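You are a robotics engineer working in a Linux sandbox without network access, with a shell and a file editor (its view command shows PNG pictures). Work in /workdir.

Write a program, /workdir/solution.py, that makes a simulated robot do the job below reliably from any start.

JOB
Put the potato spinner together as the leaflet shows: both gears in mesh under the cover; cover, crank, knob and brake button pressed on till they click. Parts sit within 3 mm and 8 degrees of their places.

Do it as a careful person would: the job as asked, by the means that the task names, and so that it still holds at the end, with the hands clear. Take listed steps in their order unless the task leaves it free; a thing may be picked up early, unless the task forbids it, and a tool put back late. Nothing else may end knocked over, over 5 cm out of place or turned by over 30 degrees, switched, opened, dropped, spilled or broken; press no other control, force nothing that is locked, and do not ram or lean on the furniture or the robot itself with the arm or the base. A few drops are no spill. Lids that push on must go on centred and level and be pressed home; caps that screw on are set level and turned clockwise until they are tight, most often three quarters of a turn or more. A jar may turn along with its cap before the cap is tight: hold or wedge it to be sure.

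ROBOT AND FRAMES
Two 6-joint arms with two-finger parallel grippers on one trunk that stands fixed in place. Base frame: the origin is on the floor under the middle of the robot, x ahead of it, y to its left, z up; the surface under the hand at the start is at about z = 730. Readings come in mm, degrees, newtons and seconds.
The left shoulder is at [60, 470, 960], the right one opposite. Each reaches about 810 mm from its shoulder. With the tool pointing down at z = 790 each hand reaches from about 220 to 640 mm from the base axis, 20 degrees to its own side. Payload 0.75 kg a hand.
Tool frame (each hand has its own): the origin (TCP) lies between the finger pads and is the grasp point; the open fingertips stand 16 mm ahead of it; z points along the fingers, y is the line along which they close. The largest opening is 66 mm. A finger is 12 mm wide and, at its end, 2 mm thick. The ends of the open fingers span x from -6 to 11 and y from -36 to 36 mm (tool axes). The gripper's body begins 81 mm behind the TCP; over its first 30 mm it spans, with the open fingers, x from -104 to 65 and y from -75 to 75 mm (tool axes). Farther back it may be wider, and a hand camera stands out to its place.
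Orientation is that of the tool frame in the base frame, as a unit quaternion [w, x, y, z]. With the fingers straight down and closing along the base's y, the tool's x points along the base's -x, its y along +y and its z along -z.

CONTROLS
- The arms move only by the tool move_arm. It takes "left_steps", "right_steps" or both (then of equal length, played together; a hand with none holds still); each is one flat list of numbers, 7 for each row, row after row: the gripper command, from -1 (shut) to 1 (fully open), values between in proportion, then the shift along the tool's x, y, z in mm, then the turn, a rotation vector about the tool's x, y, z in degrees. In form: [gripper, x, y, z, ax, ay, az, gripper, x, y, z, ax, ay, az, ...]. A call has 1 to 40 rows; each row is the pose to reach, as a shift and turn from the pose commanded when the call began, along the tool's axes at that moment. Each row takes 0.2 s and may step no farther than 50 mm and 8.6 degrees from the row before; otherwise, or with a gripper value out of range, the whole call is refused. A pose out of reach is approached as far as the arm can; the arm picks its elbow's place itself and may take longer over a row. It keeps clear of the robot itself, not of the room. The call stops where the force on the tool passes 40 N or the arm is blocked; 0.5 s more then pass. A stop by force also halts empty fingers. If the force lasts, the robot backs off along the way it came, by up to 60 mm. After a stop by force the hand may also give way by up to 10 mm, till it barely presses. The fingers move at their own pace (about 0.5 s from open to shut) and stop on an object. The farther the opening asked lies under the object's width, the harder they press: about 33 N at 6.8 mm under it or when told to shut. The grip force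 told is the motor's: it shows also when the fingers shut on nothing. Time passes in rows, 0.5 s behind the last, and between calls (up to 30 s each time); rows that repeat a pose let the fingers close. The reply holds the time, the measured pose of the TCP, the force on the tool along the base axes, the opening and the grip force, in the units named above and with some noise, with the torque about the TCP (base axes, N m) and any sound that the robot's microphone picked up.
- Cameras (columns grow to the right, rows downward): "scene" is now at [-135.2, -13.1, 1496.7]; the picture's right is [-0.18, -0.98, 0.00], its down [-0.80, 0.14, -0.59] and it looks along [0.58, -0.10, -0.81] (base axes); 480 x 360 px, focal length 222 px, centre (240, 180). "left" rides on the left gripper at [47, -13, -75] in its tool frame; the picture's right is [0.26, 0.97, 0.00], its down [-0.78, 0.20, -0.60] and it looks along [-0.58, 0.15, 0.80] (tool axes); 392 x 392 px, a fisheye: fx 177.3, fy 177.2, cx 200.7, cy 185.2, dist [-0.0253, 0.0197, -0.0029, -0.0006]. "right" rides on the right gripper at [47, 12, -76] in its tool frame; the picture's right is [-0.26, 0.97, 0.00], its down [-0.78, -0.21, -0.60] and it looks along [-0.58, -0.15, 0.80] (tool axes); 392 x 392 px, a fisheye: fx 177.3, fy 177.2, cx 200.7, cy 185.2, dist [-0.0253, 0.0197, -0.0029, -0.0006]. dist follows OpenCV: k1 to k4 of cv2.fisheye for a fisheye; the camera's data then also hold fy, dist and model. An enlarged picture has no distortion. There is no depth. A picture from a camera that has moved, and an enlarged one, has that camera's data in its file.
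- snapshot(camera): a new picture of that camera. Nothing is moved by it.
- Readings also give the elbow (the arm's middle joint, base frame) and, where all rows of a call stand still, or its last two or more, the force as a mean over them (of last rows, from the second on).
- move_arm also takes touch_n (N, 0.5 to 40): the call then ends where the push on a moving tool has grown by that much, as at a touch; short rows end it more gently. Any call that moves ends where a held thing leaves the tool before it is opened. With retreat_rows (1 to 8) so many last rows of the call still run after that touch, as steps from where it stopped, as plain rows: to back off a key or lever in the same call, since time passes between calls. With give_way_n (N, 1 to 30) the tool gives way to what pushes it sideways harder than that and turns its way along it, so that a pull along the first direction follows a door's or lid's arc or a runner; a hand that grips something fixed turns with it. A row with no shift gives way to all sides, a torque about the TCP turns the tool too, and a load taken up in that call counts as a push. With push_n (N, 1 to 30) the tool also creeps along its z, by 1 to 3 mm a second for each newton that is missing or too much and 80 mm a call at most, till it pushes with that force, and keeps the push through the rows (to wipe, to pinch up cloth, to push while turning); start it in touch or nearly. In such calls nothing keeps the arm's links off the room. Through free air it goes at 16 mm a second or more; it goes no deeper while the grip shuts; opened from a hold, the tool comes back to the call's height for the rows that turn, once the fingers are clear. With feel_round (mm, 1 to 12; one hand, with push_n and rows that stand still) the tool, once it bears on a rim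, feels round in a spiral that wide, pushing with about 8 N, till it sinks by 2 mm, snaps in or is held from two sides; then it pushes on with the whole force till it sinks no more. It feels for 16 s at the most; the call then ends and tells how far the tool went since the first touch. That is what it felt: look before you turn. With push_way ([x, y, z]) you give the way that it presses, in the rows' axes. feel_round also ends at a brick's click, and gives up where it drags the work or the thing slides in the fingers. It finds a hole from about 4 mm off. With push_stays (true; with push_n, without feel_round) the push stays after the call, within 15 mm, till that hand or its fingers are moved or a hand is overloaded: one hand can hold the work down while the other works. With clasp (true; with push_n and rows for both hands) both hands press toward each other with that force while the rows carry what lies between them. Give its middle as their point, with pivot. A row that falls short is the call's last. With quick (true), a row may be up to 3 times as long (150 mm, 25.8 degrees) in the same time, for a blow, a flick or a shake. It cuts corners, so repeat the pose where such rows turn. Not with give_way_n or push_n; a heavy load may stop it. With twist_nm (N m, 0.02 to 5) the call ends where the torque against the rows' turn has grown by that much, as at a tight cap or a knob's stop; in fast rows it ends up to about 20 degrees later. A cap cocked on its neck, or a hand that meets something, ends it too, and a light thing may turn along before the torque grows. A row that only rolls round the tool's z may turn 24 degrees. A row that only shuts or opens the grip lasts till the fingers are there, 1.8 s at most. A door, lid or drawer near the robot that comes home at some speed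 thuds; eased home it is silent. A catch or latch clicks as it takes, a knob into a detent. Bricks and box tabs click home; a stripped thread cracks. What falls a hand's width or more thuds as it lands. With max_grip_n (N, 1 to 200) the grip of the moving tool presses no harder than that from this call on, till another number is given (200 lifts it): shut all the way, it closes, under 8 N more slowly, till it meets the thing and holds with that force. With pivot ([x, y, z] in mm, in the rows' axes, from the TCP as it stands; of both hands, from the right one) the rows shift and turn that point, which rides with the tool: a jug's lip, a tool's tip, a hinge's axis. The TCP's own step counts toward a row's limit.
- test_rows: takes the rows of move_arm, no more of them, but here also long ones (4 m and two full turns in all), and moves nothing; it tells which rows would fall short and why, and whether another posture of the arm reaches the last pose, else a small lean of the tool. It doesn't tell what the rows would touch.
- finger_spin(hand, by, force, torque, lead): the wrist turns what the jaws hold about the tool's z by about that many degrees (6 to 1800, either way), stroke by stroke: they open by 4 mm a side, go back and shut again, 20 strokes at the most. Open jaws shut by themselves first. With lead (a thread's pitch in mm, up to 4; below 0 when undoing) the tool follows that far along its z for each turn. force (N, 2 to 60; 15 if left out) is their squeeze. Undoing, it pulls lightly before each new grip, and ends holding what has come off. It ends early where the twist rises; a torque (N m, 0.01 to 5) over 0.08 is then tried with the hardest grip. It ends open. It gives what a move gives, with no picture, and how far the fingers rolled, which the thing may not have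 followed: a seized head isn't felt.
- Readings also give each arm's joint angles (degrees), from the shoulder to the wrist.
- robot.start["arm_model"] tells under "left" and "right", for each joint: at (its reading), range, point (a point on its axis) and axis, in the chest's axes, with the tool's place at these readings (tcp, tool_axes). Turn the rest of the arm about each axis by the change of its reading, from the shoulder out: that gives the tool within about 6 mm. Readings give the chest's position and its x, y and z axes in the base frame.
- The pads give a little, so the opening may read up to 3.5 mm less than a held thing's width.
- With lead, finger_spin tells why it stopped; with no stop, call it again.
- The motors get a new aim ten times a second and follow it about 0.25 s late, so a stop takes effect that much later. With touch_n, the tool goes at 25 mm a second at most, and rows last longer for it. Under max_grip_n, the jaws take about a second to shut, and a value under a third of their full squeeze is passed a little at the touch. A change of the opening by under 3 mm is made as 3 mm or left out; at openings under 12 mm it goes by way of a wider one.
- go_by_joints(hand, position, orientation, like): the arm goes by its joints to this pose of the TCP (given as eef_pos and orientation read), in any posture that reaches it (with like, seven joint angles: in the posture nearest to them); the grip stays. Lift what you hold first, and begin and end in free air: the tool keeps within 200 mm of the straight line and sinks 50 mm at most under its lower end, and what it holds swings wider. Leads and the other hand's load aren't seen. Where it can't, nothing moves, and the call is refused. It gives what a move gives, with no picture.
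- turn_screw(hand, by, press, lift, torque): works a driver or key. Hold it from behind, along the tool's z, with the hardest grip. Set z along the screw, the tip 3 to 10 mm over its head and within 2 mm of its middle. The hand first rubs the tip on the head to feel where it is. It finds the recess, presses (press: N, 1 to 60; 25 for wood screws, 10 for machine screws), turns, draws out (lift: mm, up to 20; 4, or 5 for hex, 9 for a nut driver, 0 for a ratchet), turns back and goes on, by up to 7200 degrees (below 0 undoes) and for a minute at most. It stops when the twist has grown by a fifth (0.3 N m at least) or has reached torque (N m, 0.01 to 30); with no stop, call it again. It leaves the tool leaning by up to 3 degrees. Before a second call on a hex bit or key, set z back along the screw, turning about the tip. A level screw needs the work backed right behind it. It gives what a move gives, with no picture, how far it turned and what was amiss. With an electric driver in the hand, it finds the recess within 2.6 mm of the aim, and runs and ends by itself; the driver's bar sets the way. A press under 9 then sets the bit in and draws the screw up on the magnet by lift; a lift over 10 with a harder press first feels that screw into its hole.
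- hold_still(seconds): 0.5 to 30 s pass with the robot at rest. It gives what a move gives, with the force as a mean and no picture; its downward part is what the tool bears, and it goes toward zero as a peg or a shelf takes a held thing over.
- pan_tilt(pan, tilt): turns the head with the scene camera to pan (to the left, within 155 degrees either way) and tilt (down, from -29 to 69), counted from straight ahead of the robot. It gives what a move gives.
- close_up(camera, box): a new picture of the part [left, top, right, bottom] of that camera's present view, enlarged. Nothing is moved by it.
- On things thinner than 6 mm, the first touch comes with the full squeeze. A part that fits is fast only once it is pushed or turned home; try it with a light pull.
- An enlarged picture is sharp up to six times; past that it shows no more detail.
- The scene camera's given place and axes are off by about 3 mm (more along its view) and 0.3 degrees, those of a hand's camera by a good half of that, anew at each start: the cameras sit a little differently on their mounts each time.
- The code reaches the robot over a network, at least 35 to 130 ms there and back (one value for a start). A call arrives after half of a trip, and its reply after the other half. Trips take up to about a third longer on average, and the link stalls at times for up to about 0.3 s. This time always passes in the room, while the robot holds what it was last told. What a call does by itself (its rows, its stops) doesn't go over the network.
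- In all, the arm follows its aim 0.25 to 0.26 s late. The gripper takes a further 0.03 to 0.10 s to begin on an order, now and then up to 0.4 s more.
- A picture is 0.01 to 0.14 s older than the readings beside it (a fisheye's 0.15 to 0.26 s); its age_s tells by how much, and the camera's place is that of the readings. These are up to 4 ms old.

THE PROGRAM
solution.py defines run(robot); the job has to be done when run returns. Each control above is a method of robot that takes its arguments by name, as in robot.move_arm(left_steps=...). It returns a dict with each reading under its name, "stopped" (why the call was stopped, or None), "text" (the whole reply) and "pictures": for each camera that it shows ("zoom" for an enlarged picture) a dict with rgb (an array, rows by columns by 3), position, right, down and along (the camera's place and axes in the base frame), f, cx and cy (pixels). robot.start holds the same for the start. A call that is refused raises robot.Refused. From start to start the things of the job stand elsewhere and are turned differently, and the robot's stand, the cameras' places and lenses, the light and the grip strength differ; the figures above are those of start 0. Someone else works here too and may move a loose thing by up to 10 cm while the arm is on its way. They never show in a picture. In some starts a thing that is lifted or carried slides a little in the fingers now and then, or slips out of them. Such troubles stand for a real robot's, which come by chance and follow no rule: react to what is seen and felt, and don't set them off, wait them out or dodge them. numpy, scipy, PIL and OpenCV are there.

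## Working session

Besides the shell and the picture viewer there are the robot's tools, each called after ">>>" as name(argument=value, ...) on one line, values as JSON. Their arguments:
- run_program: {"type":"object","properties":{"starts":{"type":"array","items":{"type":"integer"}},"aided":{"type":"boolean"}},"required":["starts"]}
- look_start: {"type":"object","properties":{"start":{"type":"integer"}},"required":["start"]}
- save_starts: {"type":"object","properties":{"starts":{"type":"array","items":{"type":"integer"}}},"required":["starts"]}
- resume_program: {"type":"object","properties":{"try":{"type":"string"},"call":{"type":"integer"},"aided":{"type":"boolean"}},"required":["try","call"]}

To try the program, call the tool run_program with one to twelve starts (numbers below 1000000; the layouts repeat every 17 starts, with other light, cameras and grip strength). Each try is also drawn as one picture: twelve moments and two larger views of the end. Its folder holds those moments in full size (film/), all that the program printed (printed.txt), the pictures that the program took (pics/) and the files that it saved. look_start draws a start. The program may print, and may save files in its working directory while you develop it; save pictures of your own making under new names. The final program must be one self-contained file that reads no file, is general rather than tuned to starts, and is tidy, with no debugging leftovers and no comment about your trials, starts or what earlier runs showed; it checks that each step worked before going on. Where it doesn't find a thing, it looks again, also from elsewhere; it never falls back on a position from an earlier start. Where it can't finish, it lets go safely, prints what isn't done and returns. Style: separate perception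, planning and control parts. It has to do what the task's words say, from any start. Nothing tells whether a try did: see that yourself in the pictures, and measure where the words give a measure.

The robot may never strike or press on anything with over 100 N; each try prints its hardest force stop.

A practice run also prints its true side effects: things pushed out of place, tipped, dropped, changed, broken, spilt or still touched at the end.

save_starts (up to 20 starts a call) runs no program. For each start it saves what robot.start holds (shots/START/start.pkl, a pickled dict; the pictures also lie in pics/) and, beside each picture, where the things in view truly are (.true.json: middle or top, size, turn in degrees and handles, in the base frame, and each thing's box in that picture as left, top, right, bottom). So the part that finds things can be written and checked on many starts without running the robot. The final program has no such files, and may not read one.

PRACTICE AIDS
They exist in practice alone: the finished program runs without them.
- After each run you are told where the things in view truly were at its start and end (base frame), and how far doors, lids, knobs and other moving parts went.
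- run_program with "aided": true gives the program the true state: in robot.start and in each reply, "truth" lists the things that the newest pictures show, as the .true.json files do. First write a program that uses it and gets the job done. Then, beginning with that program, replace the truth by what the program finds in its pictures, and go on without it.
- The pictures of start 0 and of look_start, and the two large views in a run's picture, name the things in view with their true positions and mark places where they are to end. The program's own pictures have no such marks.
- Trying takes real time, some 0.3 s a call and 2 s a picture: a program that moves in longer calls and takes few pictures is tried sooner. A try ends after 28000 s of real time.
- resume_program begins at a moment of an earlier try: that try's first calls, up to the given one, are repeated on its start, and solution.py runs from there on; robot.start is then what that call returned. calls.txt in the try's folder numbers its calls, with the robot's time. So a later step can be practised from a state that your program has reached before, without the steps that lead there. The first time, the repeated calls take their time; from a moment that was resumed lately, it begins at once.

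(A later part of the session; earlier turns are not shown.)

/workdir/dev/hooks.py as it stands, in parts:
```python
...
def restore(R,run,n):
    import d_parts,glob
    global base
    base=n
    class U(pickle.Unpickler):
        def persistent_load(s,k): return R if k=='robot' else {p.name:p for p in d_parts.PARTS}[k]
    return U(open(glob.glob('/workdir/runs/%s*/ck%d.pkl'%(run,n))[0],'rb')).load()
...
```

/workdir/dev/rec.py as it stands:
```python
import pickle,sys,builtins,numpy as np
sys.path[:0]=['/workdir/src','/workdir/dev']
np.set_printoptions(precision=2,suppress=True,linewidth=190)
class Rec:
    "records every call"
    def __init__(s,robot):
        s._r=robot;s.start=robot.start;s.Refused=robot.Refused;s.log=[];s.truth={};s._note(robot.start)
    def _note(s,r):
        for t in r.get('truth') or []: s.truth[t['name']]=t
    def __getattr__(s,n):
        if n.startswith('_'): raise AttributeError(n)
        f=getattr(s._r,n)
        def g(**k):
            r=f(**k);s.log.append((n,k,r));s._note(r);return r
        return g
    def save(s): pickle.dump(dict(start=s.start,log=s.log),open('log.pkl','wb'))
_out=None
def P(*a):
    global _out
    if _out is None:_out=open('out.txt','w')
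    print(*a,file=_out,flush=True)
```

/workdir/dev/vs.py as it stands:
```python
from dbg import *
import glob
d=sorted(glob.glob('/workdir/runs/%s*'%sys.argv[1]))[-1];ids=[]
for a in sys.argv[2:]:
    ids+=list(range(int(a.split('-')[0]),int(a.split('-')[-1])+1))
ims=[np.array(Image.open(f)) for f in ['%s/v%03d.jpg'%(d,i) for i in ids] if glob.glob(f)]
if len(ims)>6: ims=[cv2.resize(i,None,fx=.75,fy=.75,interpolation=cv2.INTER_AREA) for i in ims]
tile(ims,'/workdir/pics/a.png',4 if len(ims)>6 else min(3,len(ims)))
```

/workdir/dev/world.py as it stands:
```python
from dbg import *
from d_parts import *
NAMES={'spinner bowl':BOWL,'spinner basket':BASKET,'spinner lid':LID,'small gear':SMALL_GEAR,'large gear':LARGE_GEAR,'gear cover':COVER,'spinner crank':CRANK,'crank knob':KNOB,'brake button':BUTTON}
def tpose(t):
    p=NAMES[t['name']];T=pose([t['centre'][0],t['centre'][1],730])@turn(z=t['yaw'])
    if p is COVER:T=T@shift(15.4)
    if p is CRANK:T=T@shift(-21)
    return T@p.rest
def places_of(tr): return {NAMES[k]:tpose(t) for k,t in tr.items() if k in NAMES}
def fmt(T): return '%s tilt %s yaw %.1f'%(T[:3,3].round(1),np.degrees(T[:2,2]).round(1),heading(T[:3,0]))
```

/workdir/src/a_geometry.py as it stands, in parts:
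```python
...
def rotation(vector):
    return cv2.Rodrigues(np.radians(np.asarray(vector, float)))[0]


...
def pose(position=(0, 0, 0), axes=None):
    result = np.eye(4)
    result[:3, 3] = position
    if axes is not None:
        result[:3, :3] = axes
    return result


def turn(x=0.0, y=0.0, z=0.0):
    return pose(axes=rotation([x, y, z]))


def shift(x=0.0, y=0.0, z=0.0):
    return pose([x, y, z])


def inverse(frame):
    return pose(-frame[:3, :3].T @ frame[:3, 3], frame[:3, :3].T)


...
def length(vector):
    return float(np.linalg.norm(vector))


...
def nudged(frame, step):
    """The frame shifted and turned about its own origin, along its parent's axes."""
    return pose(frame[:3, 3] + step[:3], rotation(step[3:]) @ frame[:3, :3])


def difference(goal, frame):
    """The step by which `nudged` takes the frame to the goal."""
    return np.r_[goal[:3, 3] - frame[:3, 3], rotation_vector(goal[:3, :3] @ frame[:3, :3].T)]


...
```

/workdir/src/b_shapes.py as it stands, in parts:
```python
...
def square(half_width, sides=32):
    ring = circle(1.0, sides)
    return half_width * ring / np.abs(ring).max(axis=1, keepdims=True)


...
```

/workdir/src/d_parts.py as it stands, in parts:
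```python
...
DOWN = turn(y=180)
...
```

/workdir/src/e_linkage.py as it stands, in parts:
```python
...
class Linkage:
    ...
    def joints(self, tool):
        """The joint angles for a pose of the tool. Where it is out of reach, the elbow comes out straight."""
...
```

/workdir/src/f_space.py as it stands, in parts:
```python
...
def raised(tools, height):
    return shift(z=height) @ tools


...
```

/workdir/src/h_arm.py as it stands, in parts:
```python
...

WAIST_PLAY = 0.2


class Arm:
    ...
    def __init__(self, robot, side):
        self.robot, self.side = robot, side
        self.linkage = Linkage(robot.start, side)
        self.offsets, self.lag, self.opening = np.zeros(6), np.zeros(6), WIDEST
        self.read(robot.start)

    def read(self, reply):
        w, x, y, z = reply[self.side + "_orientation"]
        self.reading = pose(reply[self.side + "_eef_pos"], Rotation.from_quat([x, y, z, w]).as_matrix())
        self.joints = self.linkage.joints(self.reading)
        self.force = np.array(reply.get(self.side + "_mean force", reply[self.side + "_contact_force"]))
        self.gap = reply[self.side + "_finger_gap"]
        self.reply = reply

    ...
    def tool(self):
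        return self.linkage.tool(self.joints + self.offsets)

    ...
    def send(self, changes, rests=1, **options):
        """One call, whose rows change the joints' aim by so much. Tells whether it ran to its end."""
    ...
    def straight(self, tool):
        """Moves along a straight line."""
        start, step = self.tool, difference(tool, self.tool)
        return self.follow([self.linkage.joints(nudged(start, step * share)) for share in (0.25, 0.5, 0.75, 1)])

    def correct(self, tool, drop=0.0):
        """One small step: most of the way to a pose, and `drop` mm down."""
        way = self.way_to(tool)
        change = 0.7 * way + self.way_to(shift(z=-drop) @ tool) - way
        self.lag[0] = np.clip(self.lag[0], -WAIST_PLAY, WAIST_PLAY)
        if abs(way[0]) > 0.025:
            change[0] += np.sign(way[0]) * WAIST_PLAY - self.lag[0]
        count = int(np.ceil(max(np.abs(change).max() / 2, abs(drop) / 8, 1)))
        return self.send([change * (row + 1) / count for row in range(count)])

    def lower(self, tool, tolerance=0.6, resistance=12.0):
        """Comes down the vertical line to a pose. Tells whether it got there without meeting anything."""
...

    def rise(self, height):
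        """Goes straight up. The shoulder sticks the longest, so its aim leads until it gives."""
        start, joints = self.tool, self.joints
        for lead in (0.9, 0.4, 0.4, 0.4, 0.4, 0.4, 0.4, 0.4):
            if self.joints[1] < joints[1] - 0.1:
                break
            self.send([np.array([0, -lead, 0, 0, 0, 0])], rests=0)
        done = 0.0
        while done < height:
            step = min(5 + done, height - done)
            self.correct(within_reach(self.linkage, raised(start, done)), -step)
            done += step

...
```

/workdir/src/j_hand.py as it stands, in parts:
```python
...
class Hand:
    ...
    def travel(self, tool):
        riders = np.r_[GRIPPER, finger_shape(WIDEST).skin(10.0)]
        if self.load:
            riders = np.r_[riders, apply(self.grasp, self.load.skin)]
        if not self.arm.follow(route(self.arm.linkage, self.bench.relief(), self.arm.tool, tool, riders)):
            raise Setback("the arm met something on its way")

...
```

```bash
cd /workdir && cat runs/015_start0/out.txt; cd dev; python vs.py 015 1-14
```

```text
heading 130.0
left 1.0630286611961395 [522.7 248.8 807.6] tilt [ 2.1 19.5] yaw -96.1 [463.1   1.9 816.6] tilt [ 12.6 -15. ] yaw 130.0
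    89 l [520.9 256.2 879. ] F [-10.   7.  -0.] gap 65.9 lag [-0.5  0.6  0.4  0.2 -0.8  0.4]
    90 l [522.  248.5 871. ] F [-9.  6.  0.] gap 65.9 lag [-0.7  0.5  0.5  0.4 -0.7  0.3]
91 l sight basket v1 score 0.78 n 766 [522.1 249.6 729.8] tilt [-0.1  0.5] yaw 83.7 d [-0.8 -1.5 -0.2 -0.5 -0.1 -0.2]
      -> [522.5 250.6 730.1] tilt [-0.1  0.3] yaw 83.7 err [ 1.5  0.5 -0.9 -2.5  1.5 -0.3  0.2 -0.2 -0.9  0.   0.  -0. ]
    92 l [525.6 247.9 858.9] F [ 1. -1.  2.] gap 45.0 lag [ 0.2  0.4  1.5  0.1 -1.   0. ]
    93 l [522.8 248.  848.3] F [ 0. -2.  3.] gap 45.0 lag [ 0.3  0.7  1.  -0.  -0.7 -0. ]
    94 l [522.2 248.4 839.7] F [-0.  1.  2.] gap 45.0 lag [ 0.2  0.6  0.9 -0.  -0.5 -0.2]
    95 l [521.7 248.8 836.2] F [-0. -0.  2.] gap 45.0 lag [ 0.2  0.7  0.9 -0.1 -0.7 -0.4]
    96 l [522.7 248.4 833.2] F [ 2. -1.  2.] gap 45.0 lag [ 0.2  0.7  0.9 -0.  -0.4 -0.5]
    97 l [521.7 248.8 831. ] F [-4.  2.  2.] gap 45.0 lag [-0.2  0.8  0.7  0.  -0.3 -0.4]
    98 l [521.1 248.9 829.8] F [-2.  2.  3.] gap 45.0 lag [-0.2  0.9  0.5  0.1 -0.4 -0.3]
99 l sight basket v2 score 0.76 n 814 [522.7 251.3 729.7] tilt [0.  0.1] yaw 83.8 d [ 0.2  0.7 -0.4  0.2  0.1  0.1]
      -> [522.6 251.3 729.8] tilt [0.  0.1] yaw 83.8 err [ 1.5  0.5 -0.8 -2.4  1.5 -0.3  0.2 -0.2 -0.8  0.   0.  -0. ]
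    100 l [520.7 249.4 820.3] F [-3.  2.  2.] gap 45.0 lag [-0.2  0.8  0.5  0.3 -0.7 -0.4]
    101 l [522.5 249.7 814.7] F [-3.  3.  2.] gap 45.0 lag [-0.2  0.7  0.6  0.  -0.7 -0.2]
    102 l [522.6 249.2 812.6] F [-3.  2.  2.] gap 45.0 lag [-0.2  0.8  0.6  0.1 -0.7 -0.3]
    103 l [522.4 249.2 810.3] F [-5.  3.  2.] gap 45.0 lag [-0.2  0.6  0.9  0.1 -1.  -0.4]
    104 l [522.9 248.8 808.9] F [-2.  1.  2.] gap 45.0 lag [-0.2  0.6  1.   0.  -1.  -0.5]
    105 l [523.4 248.4 807.5] F [ 0. -0.  3.] gap 45.0 lag [-0.2  0.5  1.2 -0.  -1.  -0.5]
    106 l [522.9 248.6 806.7] F [ 1. -1.  2.] gap 45.0 lag [-0.2  0.4  1.3  0.1 -0.9 -0.5]
down [-0.56  0.5   0.65  0.14  0.07 -0.02] [ 1.1 -1.3  2.5]
    107 l [522.1 248.9 805.8] F [ 4. -3.  4.] gap 21.2 lag [-0.2  0.5  0.9  0.1 -0.7 -0.2]
gap 21.2
    108 l [522.  248.9 806. ] F [ 2. -0. -0.] gap 21.2 lag [-0.2 -0.4  0.9  0.1 -0.7 -0.2]
    109 l [521.7 249.1 806.1] F [ 7. -6. -2.] gap 21.2 lag [-0.2 -0.7  0.8  0.1 -0.6 -0.2]
    110 l [520.8 249.2 807.1] F [ 8. -6. -4.] gap 21.2 lag [-0.2 -1.   0.6  0.2 -0.4 -0.1]
    111 l [520.3 249.5 817.7] F [ 5. -3. -5.] gap 21.2 lag [-0.2 -1.2  0.5  0.3 -0.5 -0. ]
    112 l [521.4 249.3 824.5] F [ 3. -2. -4.] gap 21.2 lag [-0.2 -1.4  0.8  0.3 -0.9  0.1]
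113 l held basket v3 score 0.70 n 814 [521.5 252.3 748.2] tilt [ 0.1 -0.3] yaw 83.9 d [ 0.   0.3 -0.2  0.2 -0.2 -0.2]
underside v4 [437.2 125.2 960.4] tilt [-26.7  27.7] yaw -48.3
    124 l [456.6   2.5 945.4] F [-9. 11. -4.] gap 21.2 lag [-0.4  0.2  0.3 -0.7 -0.5 -0.3]
125 l held basket v5 score 0.68 n 826 [454.8   1.4 868.8] tilt [ 1.7 -0.3] yaw -52.5 d [-1.6  0.6 -0.3  0.   0.3  0. ]
126 l sight bowl v6 score 0.71 n 53 [467.    1.5 728.4] tilt [0.4 0.7] yaw 15.3 d [ 2.3  1.4 -1.6 -0.7  0.4  0. ]
      -> [467.3   1.6 728.7] tilt [0.3 0.6] yaw 15.0 err [ 1.5  0.4 -0.8 -2.4  1.5 -0.1  0.1 -0.3 -0.6  0.   0.   0. ]
    127 l [462.5   1.8 946. ] F [-5.  6. -2.] gap 21.2 lag [ 0.3 -0.2  1.  -0.6 -1.2  0.1]
    128 l [466.4   0.3 939.9] F [ 0. -1.  3.] gap 21.2 lag [ 0.3 -0.3  2.3 -0.6 -1.9 -0.2]
    129 l [466.4   2.8 923.5] F [ 4. -5.  2.] gap 21.2 lag [ 0.2 -0.4  1.2 -0.7 -0.8  0. ]
    130 l [467.3   2.7 923. ] F [ 0. -2.  2.] gap 21.2 lag [ 0.2 -0.4  1.7 -0.7 -1.2  0. ]
    131 l [468.    2.8 922.4] F [ 2. -2.  2.] gap 21.2 lag [ 0.1 -0.4  2.1 -0.7 -1.4  0.1]
    132 l [467.9   4.4 918.2] F [ 0.  0. -0.] gap 21.2 lag [-0.3 -0.4  1.7 -0.9 -1.1  0.1]
    133 l [467.6   4.5 916.5] F [ 3. -3.  1.] gap 21.2 lag [-0.2 -0.3  1.8 -1.1 -1.3  0.3]
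    134 l [466.3   2.8 914.5] F [ 4. -4.  1.] gap 21.2 lag [-0.2 -0.3  1.4 -0.9 -0.9  0.4]
135 l sight bowl v7 score 0.49 n 67 [464.    1.3 729.9] tilt [-0.3  0.1] yaw 15.0 d [-3.3 -0.4  1.2  0.5 -0.6  0. ]
      -> [463.8   1.2 729.8] tilt [-0.2  0.1] yaw 15.1 err [ 1.5  0.5 -0.9 -2.4  1.6 -0.2  0.1 -0.2 -0.5  0.   0.   0. ]
136 l held basket v8 score 0.68 n 825 [466.    1.  837.6] tilt [ 0.1 -0. ] yaw -49.7 d [-0.5 -0.1 -0.4  0.3 -0.1 -0. ]
== checkpoint 136 
    137 l [465.2   4.1 885.4] F [ 1. -1.  2.] gap 21.2 lag [-0.3  0.3  1.1 -0.8 -1.   0.5]
    138 l [466.2   3.9 864. ] F [ 0. -1.  2.] gap 21.2 lag [-0.3  0.1  1.5 -1.1 -1.1  0.6]
    139 l [464.3   3.5 848.7] F [ 1. -2.  2.] gap 21.2 lag [-0.2 -0.1  1.6 -1.2 -1.2  0.8]
    140 l [464.5   3.4 844.1] F [ 1. -2.  2.] gap 21.2 lag [-0.2  0.   1.8 -1.2 -1.5  0.8]
    141 l [463.8   3.3 838.7] F [1. 0. 2.] gap 21.2 lag [-0.1  0.1  1.6 -1.4 -1.3  1.1]
    142 l [463.7   3.3 835.7] F [ 0. -1.  2.] gap 21.2 lag [ 0.3  0.2  1.4 -1.6 -1.2  1.1]
    143 l [461.6   3.1 831.2] F [-4.  4.  1.] gap 21.2 lag [ 0.2  0.1  1.2 -1.  -1.2  0.9]
    144 l [462.9   2.  831.8] F [-0. -0.  2.] gap 21.2 lag [ 0.2  0.2  1.  -0.6 -0.9  0.7]
    145 l [463.7   3.7 831.3] F [-2.  2.  2.] gap 21.2 lag [ 0.2  0.2  0.9 -0.7 -1.   0.4]
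146 l held basket v9 score 0.69 n 828 [464.3   2.2 754.2] tilt [-0.  -0.1] yaw -50.3 d [ 0.9  0.4 -0.   0.  -0.1 -0.1]
v10
    149 l [465.3   3.5 823.3] F [-0.  1.  2.] gap 21.2 lag [-0.2  0.1  1.4 -1.1 -1.3  0.3]
    150 l [464.3   2.2 819.1] F [ 1. -0.  2.] gap 21.2 lag [-0.1  0.3  1.3 -1.3 -1.   0.3]
    151 l [464.5   2.3 817.4] F [ 3. -4.  7.] gap 21.2 lag [ 0.1  0.6  1.1 -1.3 -0.7  0.1]
    152 l [464.6   2.3 817.4] F [-1.  2.  7.] gap 21.2 lag [-0.2  1.   0.9 -1.3 -0.5  0.3]
[465.8   0.1 740.3] tilt [-0.4  0.5] yaw -49.8
153 l held basket v11 score 0.68 n 822 [465.1   0.1 740.6] tilt [-0.2  0.2] yaw -49.7 d [-0.6 -0.   0.3  0.3  0.2  0.1]
    154 l [463.    3.1 811.9] F [0. 0. 3.] gap 35.3 lag [-0.2  0.6  0.9 -1.2 -0.6  0.5]
    155 l [461.7   4.5 811.3] F [-4.  5. -0.] gap 35.3 lag [-0.3 -0.3  0.9 -1.  -1.1  0.4]
    156 l [462.8   2.8 812.9] F [ 6. -6. -1.] gap 35.3 lag [-0.2 -0.7  1.1 -1.  -0.8  0.4]
    157 l [461.8   3.8 812.5] F [-0.  0. -2.] gap 35.3 lag [-0.2 -1.2  1.2 -1.  -1.4  0.4]
    158 l [462.7   3.3 813.5] F [ 7. -8. -2.] gap 35.3 lag [-0.2 -1.5  1.2 -1.2 -1.2  0.5]
    159 l [463.    1.3 819. ] F [ 7. -8. -3.] gap 35.3 lag [-0.2 -1.3  1.1 -0.7 -0.9  0.2]
    160 l [462.8   1.8 819.1] F [ 5. -7. -3.] gap 35.3 lag [-0.2 -1.4  1.2 -0.6 -0.9  0.1]
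    161 l [461.3   4.  824.4] F [ 2. -3. -4.] gap 35.3 lag [ 0.2 -1.5  0.8 -0.6 -0.8 -0. ]
    162 l [463.3   4.6 844.4] F [ 1. -1. -4.] gap 35.3 lag [ 0.2 -1.5  0.6 -1.  -0.7  0. ]
163 l sight basket v12 score 0.70 n 933 [465.4   0.2 740.8] tilt [-0.2  0.1] yaw -49.8 d [ 0.3  0.1  0.3  0.1 -0.  -0. ]
      -> [465.4   0.2 740.8] tilt [-0.2  0.1] yaw -49.7 err [ 1.5  0.5 -0.9 -2.4  1.6 -0.2  0.2 -0.2 -0.5  0.   0.   0. ]
    164 l [503.3 204.8 977.9] F [ 8. -5.  0.] gap 35.3 lag [ 0.2 -1.1  1.6 -0.1 -0.7 -0.5]
    165 l [ 365.6  456.8 1038.1] F [ 6. -1.  2.] gap 35.3 lag [-0.1  0.1  0.5  0.6 -0.2 -0.8]
    166 l [ 320.5  485.  1037.8] F [ 5. -1.  2.] gap 35.3 lag [-0.1  0.   0.7  0.9 -0.2 -0.9]
v13
   truth spinner bowl [464.0, -1.0, 777.0] yaw -7.0 tilt 0 [730.0, 824.0]
   truth spinner basket [464.0, -1.0, 793.0] yaw -51.0 tilt 0 [741.0, 845.0]
== checkpoint 167 
```

View /workdir/pics/a.png

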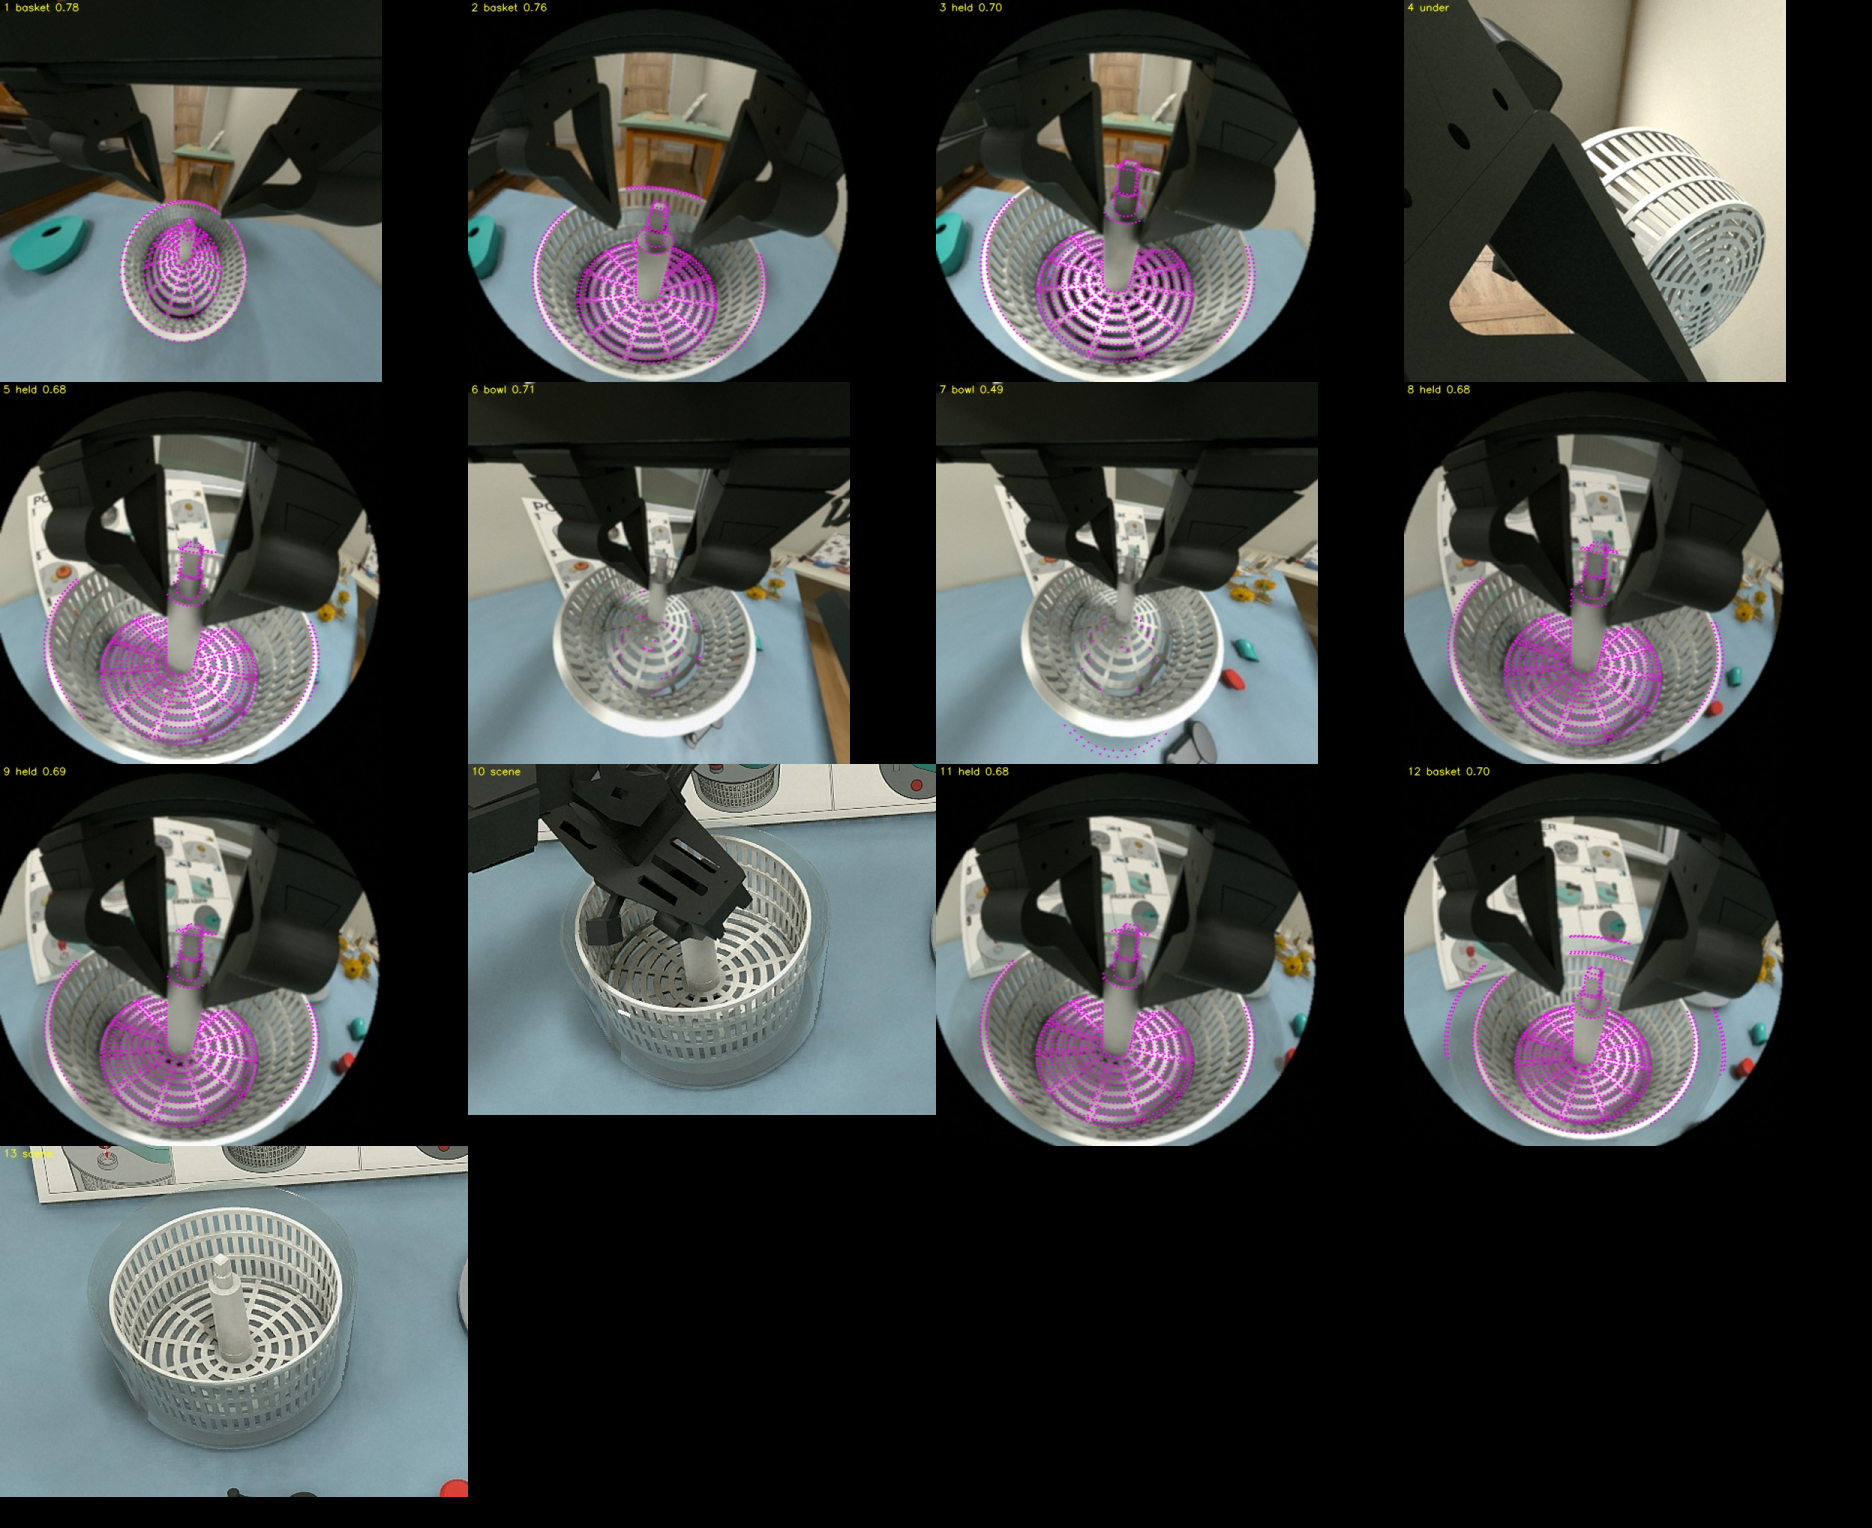

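```bash
cd /workdir && cat > solution.py <<'E'
import sys; sys.path.insert(0,'/workdir/dev')
from rec import *
from j_hand import *
from world import *
def run(robot):
    R=Rec(robot);B,H=dev.restore(R,'015',167);a=H['left'].arm;a.offsets=np.zeros(6);a.opening=66
    T=shift(464,0,905)@turn(z=-49)@turn(y=-20)@DOWN
    H['left'].travel(T);a.lower(raised(T,-20),2)
    def show(tag,seq,rests=1):
        q=a.joints;o=[]
        for c in seq:
            a.send([np.array(c,float)],rests=rests);o.append(a.joints-q)
        o=np.array(o);P(tag)
        for j in range(6):
            if np.abs(o[:,j]).max()>.09:P('  j%d'%j,' '.join('%5.2f'%v for v in o[:,j]))
    e=np.eye(6)
    P(a.joints)
    show('zero',[0*e[0]]*8)
    show('pitch',[.1*e[4]]*12+[-.1*e[4]]*12)
    show('pitch rests5',[.1*e[4]]*10+[-.1*e[4]]*10,5)
    show('forearm',[.15*e[3]]*10+[-.15*e[3]]*10)
    show('elbow',[.15*e[2]]*10+[-.15*e[2]]*10)
    R.save()
E
```

```text
(no output)
```

>>> resume_program(try="runs/015_start0", call=167)

```text
start 0: the program ran to its end; ended at 406 s after 101 calls; force stops 0; side effects: none; picture: runs/016_start0/film.png
truly, at the start (base frame, mm): spinner bowl middle [490.0, 43.0, 777.0], turned -91.0 degrees; spinner basket middle [523.0, 249.0, 782.0], turned 83.0 degrees; spinner lid middle [472.0, -266.0, 749.0], turned -7.0 degrees; small gear middle [261.0, -9.0, 738.0], turned 25.0 degrees; large gear middle [300.0, 86.0, 747.0], turned -168.0 degrees; gear cover middle [292.0, 229.0, 742.0], turned 146.0 degrees; spinner crank middle [327.0, -10.0, 744.0], turned 74.0 degrees; crank knob middle [297.0, -224.0, 743.0], turned 121.0 degrees; brake button middle [309.0, -133.0, 742.0], turned -158.0 degrees; yellow silk gerbera middle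 [335.0, -512.0, 759.0], turned 106.0 degrees
truly, at the end (base frame, mm): spinner bowl middle [463.0, 0.0, 777.0], turned -7.0 degrees; spinner basket middle [463.0, 1.0, 793.0], turned -51.0 degrees; spinner lid middle [472.0, -266.0, 749.0], turned -7.0 degrees; small gear middle [261.0, -9.0, 738.0], turned 25.0 degrees; large gear middle [300.0, 86.0, 747.0], turned -168.0 degrees; gear cover middle [292.0, 229.0, 742.0], turned 146.0 degrees; spinner crank middle [327.0, -10.0, 744.0], turned 74.0 degrees; crank knob middle [297.0, -224.0, 743.0], turned 121.0 degrees; brake button middle [309.0, -133.0, 742.0], turned -158.0 degrees; yellow silk gerbera middle [335.0, -512.0, 759.0], turned 106.0 degrees; spinner leaflet middle [730.0, -78.0, 863.0], turned -94.0 degrees; yellow silk gerbera middle [445.0, -512.0, 759.0], turned 106.0 degrees; wooden flower rest middle [390.0, -542.0, 746.0], turned -90.0 degrees; yellow silk gerbera middle [280.0, -572.0, 759.0], turned -74.0 degrees; yellow silk gerbera middle [390.0, -572.0, 759.0], turned -74.0 degrees; yellow silk gerbera middle [500.0, -572.0, 759.0], turned -74.0 degrees
```

```bash
cd /workdir && cat runs/016_start0/out.txt; python - <<'E'
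import pickle
d=pickle.load(open('/workdir/runs/016_start0/log.pkl','rb'))
print(d['log'][20][2]['text']);print(list(d['log'][20][2].keys()))
E
```

```text
[-49.47  45.47  54.93   0.04  59.93  -0.57]
zero
pitch
  j0  0.01  0.03  0.04  0.05  0.04  0.05  0.06  0.04  0.04  0.03  0.03  0.03  0.04  0.04  0.06  0.07  0.08  0.09  0.04  0.05  0.07  0.10  0.10  0.08
  j1  0.02  0.13  0.11  0.13  0.06  0.08  0.10  0.09  0.08  0.02  0.18  0.18  0.20  0.20  0.11  0.34  0.36  0.35  0.33  0.35  0.34  0.33  0.33  0.40
  j2 -0.02 -0.22 -0.19 -0.21 -0.27 -0.29 -0.33 -0.29 -0.01 -0.10 -0.49 -0.49 -0.51 -0.51 -0.31 -0.80 -0.48 -0.43 -0.40 -0.43 -0.74 -0.72 -0.72 -0.68
  j3 -0.00 -0.07 -0.07 -0.07  0.10  0.10  0.09  0.15  0.15  0.34  0.25  0.25  0.24  0.24  0.17  0.23 -0.01 -0.02  0.13  0.12  0.12  0.13  0.13 -0.03
  j4 -0.00  0.20  0.18  0.18  0.77  0.77  0.79  0.66  0.39  1.02  1.44  1.44  1.44  1.44  1.18  1.60  0.62  0.59  0.64  0.65  0.97  0.85  0.85  0.27
  j5  0.01  0.06  0.06  0.07  0.11  0.12  0.13  0.09  0.09  0.08  0.00  0.00  0.01  0.01  0.06  0.05  0.08  0.09 -0.05 -0.04 -0.02  0.16  0.16  0.09
pitch rests5
  j0 -0.01 -0.00  0.05  0.03  0.07  0.07  0.07  0.05  0.05  0.06  0.06  0.06  0.06  0.06  0.07  0.07  0.07  0.11  0.11  0.11
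  j1 -0.00 -0.01 -0.04 -0.05 -0.05 -0.02  0.12  0.07  0.05 -0.04  0.05 -0.01  0.02  0.05  0.07  0.03  0.04  0.05  0.03  0.04
  j2  0.06  0.12  0.56  0.45  0.40  0.30  0.07  0.17  0.43  0.57  0.19  0.27  0.18  0.10  0.06  0.17  0.18  0.29  0.34  0.35
  j3  0.00  0.00 -0.07  0.19  0.05  0.05  0.05  0.11  0.11  0.06  0.02  0.07  0.07 -0.10 -0.10  0.38  0.38  0.14  0.14  0.14
  j4 -0.06 -0.11 -0.41  0.59  0.59  0.65  0.74  0.59  0.36  0.65  1.07  0.92  0.98  0.83  0.85  0.35  0.34 -0.14 -0.17 -0.19
  j5 -0.01 -0.00  0.07  0.02  0.11  0.11  0.11  0.07  0.07  0.10  0.07  0.09  0.09  0.05  0.06  0.05  0.05  0.06  0.06  0.06
forearm
  j1  0.00  0.00 -0.06 -0.04 -0.01  0.06  0.08  0.07  0.00 -0.10 -0.08 -0.09 -0.06  0.05 -0.02  0.07  0.02  0.02  0.02  0.03
  j2  0.00  0.00  0.13  0.10  0.06 -0.09 -0.12 -0.09  0.34  0.54  0.51  0.50  0.44  0.20  0.33  0.11  0.19  0.19  0.21 -0.38
  j3  0.00  0.00  0.16  0.29  0.29  0.53  0.53  0.72  1.09  1.15  1.14  1.14  1.09  1.04  0.97  0.56  0.49  0.49  0.35 -0.08
  j4  0.00  0.00 -0.11 -0.06 -0.01  0.16  0.18  0.10 -0.22 -0.43 -0.42 -0.40 -0.25 -0.01 -0.24  0.23  0.02  0.02 -0.04  0.11
  j5  0.00  0.00  0.04 -0.04  0.54  0.42  0.43  0.32  0.34  0.35  0.36  0.36  0.34  0.35  0.43  0.35  0.41  0.41  0.52  0.39
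elbow
  j1 -0.04  0.02  0.01  0.01  0.01  0.05 -0.01  0.02 -0.03 -0.04 -0.08  0.02  0.03  0.03 -0.04 -0.02 -0.02  0.05  0.11 -0.13
  j2  0.58  0.48  0.60  0.80  0.80  1.14  1.30  1.54  1.74  1.92  2.01  1.63  1.55  1.54  1.33  1.10  1.10  0.94  0.58  1.04
  j3 -0.05 -0.05 -0.10 -0.14  0.01 -0.02 -0.15 -0.08 -0.25 -0.25 -0.09 -0.21 -0.11 -0.11 -0.14 -0.15 -0.03 -0.08 -0.08  0.07
  j4 -0.44 -0.40 -0.40 -0.51 -0.04 -0.31 -0.45 -0.32 -0.16 -0.33 -0.32  0.16 -0.23 -0.21  0.05  0.26 -0.46 -0.00  0.29 -0.51
  j5  0.01  0.01  0.02 -0.08  0.10 -0.01  0.04  0.09  0.17  0.18 -0.08  0.01 -0.04 -0.04  0.13  0.15  0.01  0.01  0.02 -0.03
time_s: 312.8
left_eef_pos: [462.6, 0.9, 885.0]
left_orientation: [0.154, 0.408, 0.897, -0.072]
left_contact_force: [1.7, -2.7, 0.2]
left_wrist_torque: [0.06, 0.13, 0.08]
left_finger_gap: 65.9
left_grip_force: 0.0
left_joint angles: [49.3, 45.6, 0.0, 54.8, 0.1, 60.0, 0.3]
left_elbow: [227.0, 276.0, 1126.8]
right_eef_pos: [321.0, -486.7, 1027.0]
right_orientation: [0.005, 0.999, 0.046, -0.006]
right_contact_force: [0.4, -0.3, 0.5]
right_wrist_torque: [0.01, -0.01, 0.05]
right_finger_gap: 65.9
right_grip_force: 0.0
right_joint angles: [-3.2, -17.6, 0.0, 114.7, -0.6, 83.5, 171.6]
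right_elbow: [26.0, -468.0, 1264.2]
left joints allow a turn about the tool's z of: [170.0, -170.0]
chest position: [0.2, 0.0, 959.9]
chest axes: [[1.0, 0.0, 0.0], [0.0, 1.0, 0.0], [0.0, 0.0, 1.0]]
head pan, tilt: [-10.3, 54.1]
['stopped', 'text', 'time_s', 'left_eef_pos', 'left_orientation', 'left_contact_force', 'left_wrist_torque', 'left_finger_gap', 'left_grip_force', 'left_joint angles', 'left_elbow', 'right_eef_pos', 'right_orientation', 'right_contact_force', 'right_wrist_torque', 'right_finger_gap', 'right_grip_force', 'right_joint angles', 'right_elbow', "left joints allow a turn about the tool's z of", 'chest position', 'chest axes', 'head pan, tilt', 'pictures']
```

```bash
cd /workdir && python - <<'E'
s=open('/workdir/src/h_arm.py').read()
a=s.index("    def correct(self");b=s.index("    def rise(self")
s=s[:a]+'''    def miss(self, tool):
        """How far the working point is from where it would be with the tool at a pose, and the turn that is left."""
        return difference(tool @ self.tip, self.tool @ self.tip)

    def correct(self, tool, drop=0.0):
        """One small step: part of the way to the vertical line through a pose, and `drop` mm down."""
        miss, aim = self.miss(tool), self.joints + self.lag
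        aside = miss[:2] * (GAIN if length(miss[:2]) < 2 else 0.8)
        turned = miss[3:] * np.clip(1 - BAND / (length(miss[3:]) + 1e-9), 0, 0.8)
        moved = nudged(self.linkage.tool(aim) @ self.tip, np.r_[aside, -drop, turned]) @ inverse(self.tip)
        change = self.linkage.joints(moved) - aim
        self.lag[0] = np.clip(self.lag[0], -WAIST_PLAY, WAIST_PLAY)
        if abs(change[0]) > 0.02:
            change[0] += np.sign(change[0]) * WAIST_PLAY - self.lag[0]
        count = int(np.ceil(max(np.abs(change).max() / 2, abs(drop) / 8, 1)))
        return self.send([change * (row + 1) / count for row in range(count)])

    def lower(self, tool, tolerance=0.8, resistance=12.0):
        """Comes down the vertical line to a pose. Tells whether it got there without meeting anything."""
        for attempt in range(40):
            miss = self.miss(tool)
            height, aside = -miss[2], length(miss[:2]) + max(0.0, length(miss[3:]) - 0.8) - attempt / 30
            if height < 0.8 and aside < tolerance:
                break
            drop = min(height, max(2.5, height / 2.5)) if aside < tolerance + height / 5 else 0.0
            if not self.correct(tool, max(drop, 0)) or self.force[2] > resistance:
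                return False
        return True

'''+s[b:]
s=s.replace("WAIST_PLAY = 0.2\n","WAIST_PLAY = 0.2\nGAIN, BAND = 0.5, 0.5\n")
s=s.replace("        self.read(robot.start)","        self.tip = np.eye(4)\n        self.read(robot.start)")
open('/workdir/src/h_arm.py','w').write(s)
E
cat > solution.py <<'E'
import sys; sys.path.insert(0,'/workdir/dev')
from rec import *
from j_hand import *
from world import *
import h_arm
def run(robot):
    R=Rec(robot);B,H=dev.restore(R,'015',167);a=H['left'].arm;a.opening=66;a.tip=shift(z=16);rng=np.random.default_rng(0)
    T=shift(464,0,890)@turn(z=-49)@turn(y=-20)@DOWN;F=rotation([0,0,49])
    H['left'].travel(raised(T,40))
    for gain,band in((.5,.5),(.3,.7),(.7,.7)):
        h_arm.GAIN,h_arm.BAND=gain,band;E=[];N=[]
        for k in range(6):
            a.straight(nudged(raised(T,55),np.r_[rng.normal(0,5,2),0,0,0,0]))
            n=len(R.log);a.lower(raised(T,10));N.append(len(R.log)-n);o=[]
            for i in range(6):
                a.correct(T,1.5);m=a.miss(T);o.append(np.r_[F@m[:3],F@m[3:]])
            o=np.array(o);P('  r',o[:,0].round(1),'t',o[:,1].round(1),'z',o[:,2].round(1),'rot',o[-1,3:].round(1));E+=list(o)
        P(gain,band,'calls',N,'rms',np.sqrt(np.mean(np.square(E),0)))
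    R.save()
E
```

```text
(no output)
```

>>> resume_program(try="runs/015_start0", call=167)

```text
start 0: the program ran to its end; ended at 589 s after 291 calls; force stops 0; side effects: none; picture: runs/017_start0/film.png
truly, at the start (base frame, mm): spinner bowl middle [490.0, 43.0, 777.0], turned -91.0 degrees; spinner basket middle [523.0, 249.0, 782.0], turned 83.0 degrees; spinner lid middle [472.0, -266.0, 749.0], turned -7.0 degrees; small gear middle [261.0, -9.0, 738.0], turned 25.0 degrees; large gear middle [300.0, 86.0, 747.0], turned -168.0 degrees; gear cover middle [292.0, 229.0, 742.0], turned 146.0 degrees; spinner crank middle [327.0, -10.0, 744.0], turned 74.0 degrees; crank knob middle [297.0, -224.0, 743.0], turned 121.0 degrees; brake button middle [309.0, -133.0, 742.0], turned -158.0 degrees; yellow silk gerbera middle [335.0, -512.0, 759.0], turned 106.0 degrees
truly, at the end (base frame, mm): spinner bowl middle [463.0, 0.0, 777.0], turned -7.0 degrees; spinner basket middle [463.0, 1.0, 793.0], turned -51.0 degrees; spinner lid middle [472.0, -266.0, 749.0], turned -7.0 degrees; small gear middle [261.0, -9.0, 738.0], turned 25.0 degrees; large gear middle [300.0, 86.0, 747.0], turned -168.0 degrees; gear cover middle [292.0, 229.0, 742.0], turned 146.0 degrees; spinner crank middle [327.0, -10.0, 744.0], turned 74.0 degrees; crank knob middle [297.0, -224.0, 743.0], turned 121.0 degrees; brake button middle [309.0, -133.0, 742.0], turned -158.0 degrees; yellow silk gerbera middle [335.0, -512.0, 759.0], turned 106.0 degrees; spinner leaflet middle [730.0, -78.0, 863.0], turned -94.0 degrees; yellow silk gerbera middle [445.0, -512.0, 759.0], turned 106.0 degrees; wooden flower rest middle [390.0, -542.0, 746.0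], turned -90.0 degrees; yellow silk gerbera middle [280.0, -572.0, 759.0], turned -74.0 degrees; yellow silk gerbera middle [390.0, -572.0, 759.0], turned -74.0 degrees; yellow silk gerbera middle [500.0, -572.0, 759.0], turned -74.0 degrees
```

```bash
cd /workdir && cat runs/017_start0/out.txt
```

```text
  r [ 0.5  0.3 -0.  -1.   0.1 -0.4] t [0.4 0.3 0.3 0.2 0.1 0.1] z [-7.9 -7.8 -7.8 -7.2 -4.  -3.9] rot [-0.   0.6  0.1]
  r [ 0.2 -0.  -0.5 -0.5 -1.   0.8] t [0.  0.1 0.4 0.1 0.2 0.3] z [-8.7 -8.6 -7.8 -6.4 -5.6 -0.5] rot [-0.1 -0.3 -0.1]
  r [ 0.3 -0.2 -0.4 -1.   1.   1.2] t [ 0.5  0.3  0.3  0.2  0.  -0.3] z [-8.3 -8.1 -8.  -6.2 -1.4  0.1] rot [0.  0.2 0. ]
  r [ 0.4  0.2  0.2 -0.3 -0.6 -0.1] t [0.3 0.4 0.3 0.5 0.4 0.3] z [-6.3 -6.2 -6.2 -4.2 -2.3 -0.4] rot [-0.   0.3  0.1]
  r [-0.3 -0.4 -0.2 -0.4  0.  -0.2] t [-0.4 -0.6  0.1  0.2  0.2  0.2] z [-10.6  -9.6  -5.6  -5.6  -2.7  -2.3] rot [ 0.1  0.2 -0.3]
  r [ 0.2  0.9  0.1 -0.6  0.4 -0.1] t [ 0.2  0.5 -0.1 -0.1 -0.  -0.1] z [-4.5 -2.3 -2.7 -2.6  0.1  0. ] rot [-0.3  0.3 -0.3]
0.5 0.5 calls [8, 7, 17, 9, 5, 11] rms [0.53 0.29 5.89 0.11 0.29 0.2 ]
  r [-0.5 -1.   0.1  0.2 -0.7  0.1] t [-0.9 -0.9 -1.  -1.  -1.  -0.9] z [-9.7 -9.  -4.9 -4.7 -4.6 -2.5] rot [ 0.2  0.3 -0.2]
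  r [ 0.2  0.2 -0.4  0.1  0.2 -0.1] t [-0.4 -0.5 -0.4 -0.4 -0.4 -0.3] z [-7.9 -5.9 -6.2 -4.9 -3.6 -3.6] rot [-0.2  0.5 -0.3]
  r [-0.2 -0.1 -0.4  0.8  0.4  0.2] t [-0.4 -0.6 -0.6 -0.9 -0.9 -0.9] z [-9.2 -8.4 -8.4 -4.5 -4.5 -4.5] rot [-0.   0.7 -0.4]
  r [ 0.3  0.  -0.1 -0.1  0.1 -0.8] t [-1.2 -0.5 -0.5 -0.6 -0.4 -0.3] z [-8.  -7.9 -7.  -5.5 -4.6 -4.9] rot [-0.2  0.9  0.1]
  r [-0.5 -0.9 -2.5  0.   0.6  0.1] t [0.4 0.4 0.4 0.4 0.4 0.3] z [-5.  -5.  -4.7  1.4  3.5  3.5] rot [-0.2  0.1 -0.1]
  r [-0.4 -1.2  0.2  0.1 -0.4  0.1] t [-0.5 -0.3 -0.2 -0.1 -0.3 -0.1] z [-11.1 -10.8  -6.2  -6.2  -5.6  -0.8] rot [ 0.3 -0.1  0.1]
0.3 0.7 calls [8, 8, 8, 8, 12, 14] rms [0.61 0.62 6.28 0.16 0.45 0.24]
  r [ 0.2  0.7  0.7  0.3 -0.8 -1.1] t [ 0.4  0.3  0.2  0.  -0.1 -0.2] z [-8.8 -7.4 -7.4 -7.5 -7.5 -5.8] rot [-0.3  0.1 -0.2]
  r [ 0.1 -0.  -0.4  0.9  0.5  0.4] t [0.3 0.4 0.4 0.2 0.2 0.1] z [-7.9 -7.6 -7.2 -3.9 -4.1 -4.1] rot [ 0.1  0.2 -0.6]
  r [ 0.5  0.3 -0.3 -0.4 -1.  -0.5] t [-0.5 -0.5 -0.6 -0.1  0.1  0.2] z [-8.4 -8.5 -8.5 -8.4 -8.7 -6.6] rot [-0.   0.9 -0.3]
  r [ 0.4 -0.4 -0.2 -0.1 -0.2  1.5] t [-0.3 -0.2  1.7  0.9  0.5  0.3] z [-9.5 -9.7 -9.1 -8.8 -7.2 -3.3] rot [-0.1  0.1 -0.1]
  r [ 0.3 -0.5 -0.9  0.4  0.6 -0.3] t [-0.4  0.1  0.2  0.2  0.2  0.2] z [-8.1 -8.4 -8.4 -5.4 -5.2 -5.1] rot [ 0.1  1.  -0.1]
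  r [-0.  -0.2  0.3  0.3 -0.1 -0.8] t [0.4 0.4 0.4 0.3 0.3 0.5] z [-7.  -5.  -4.4 -4.  -4.1 -2.5] rot [-0.1 -0.  -0.2]
0.7 0.7 calls [7, 8, 8, 8, 8, 8] rms [0.57 0.45 7.06 0.14 0.55 0.33]
```

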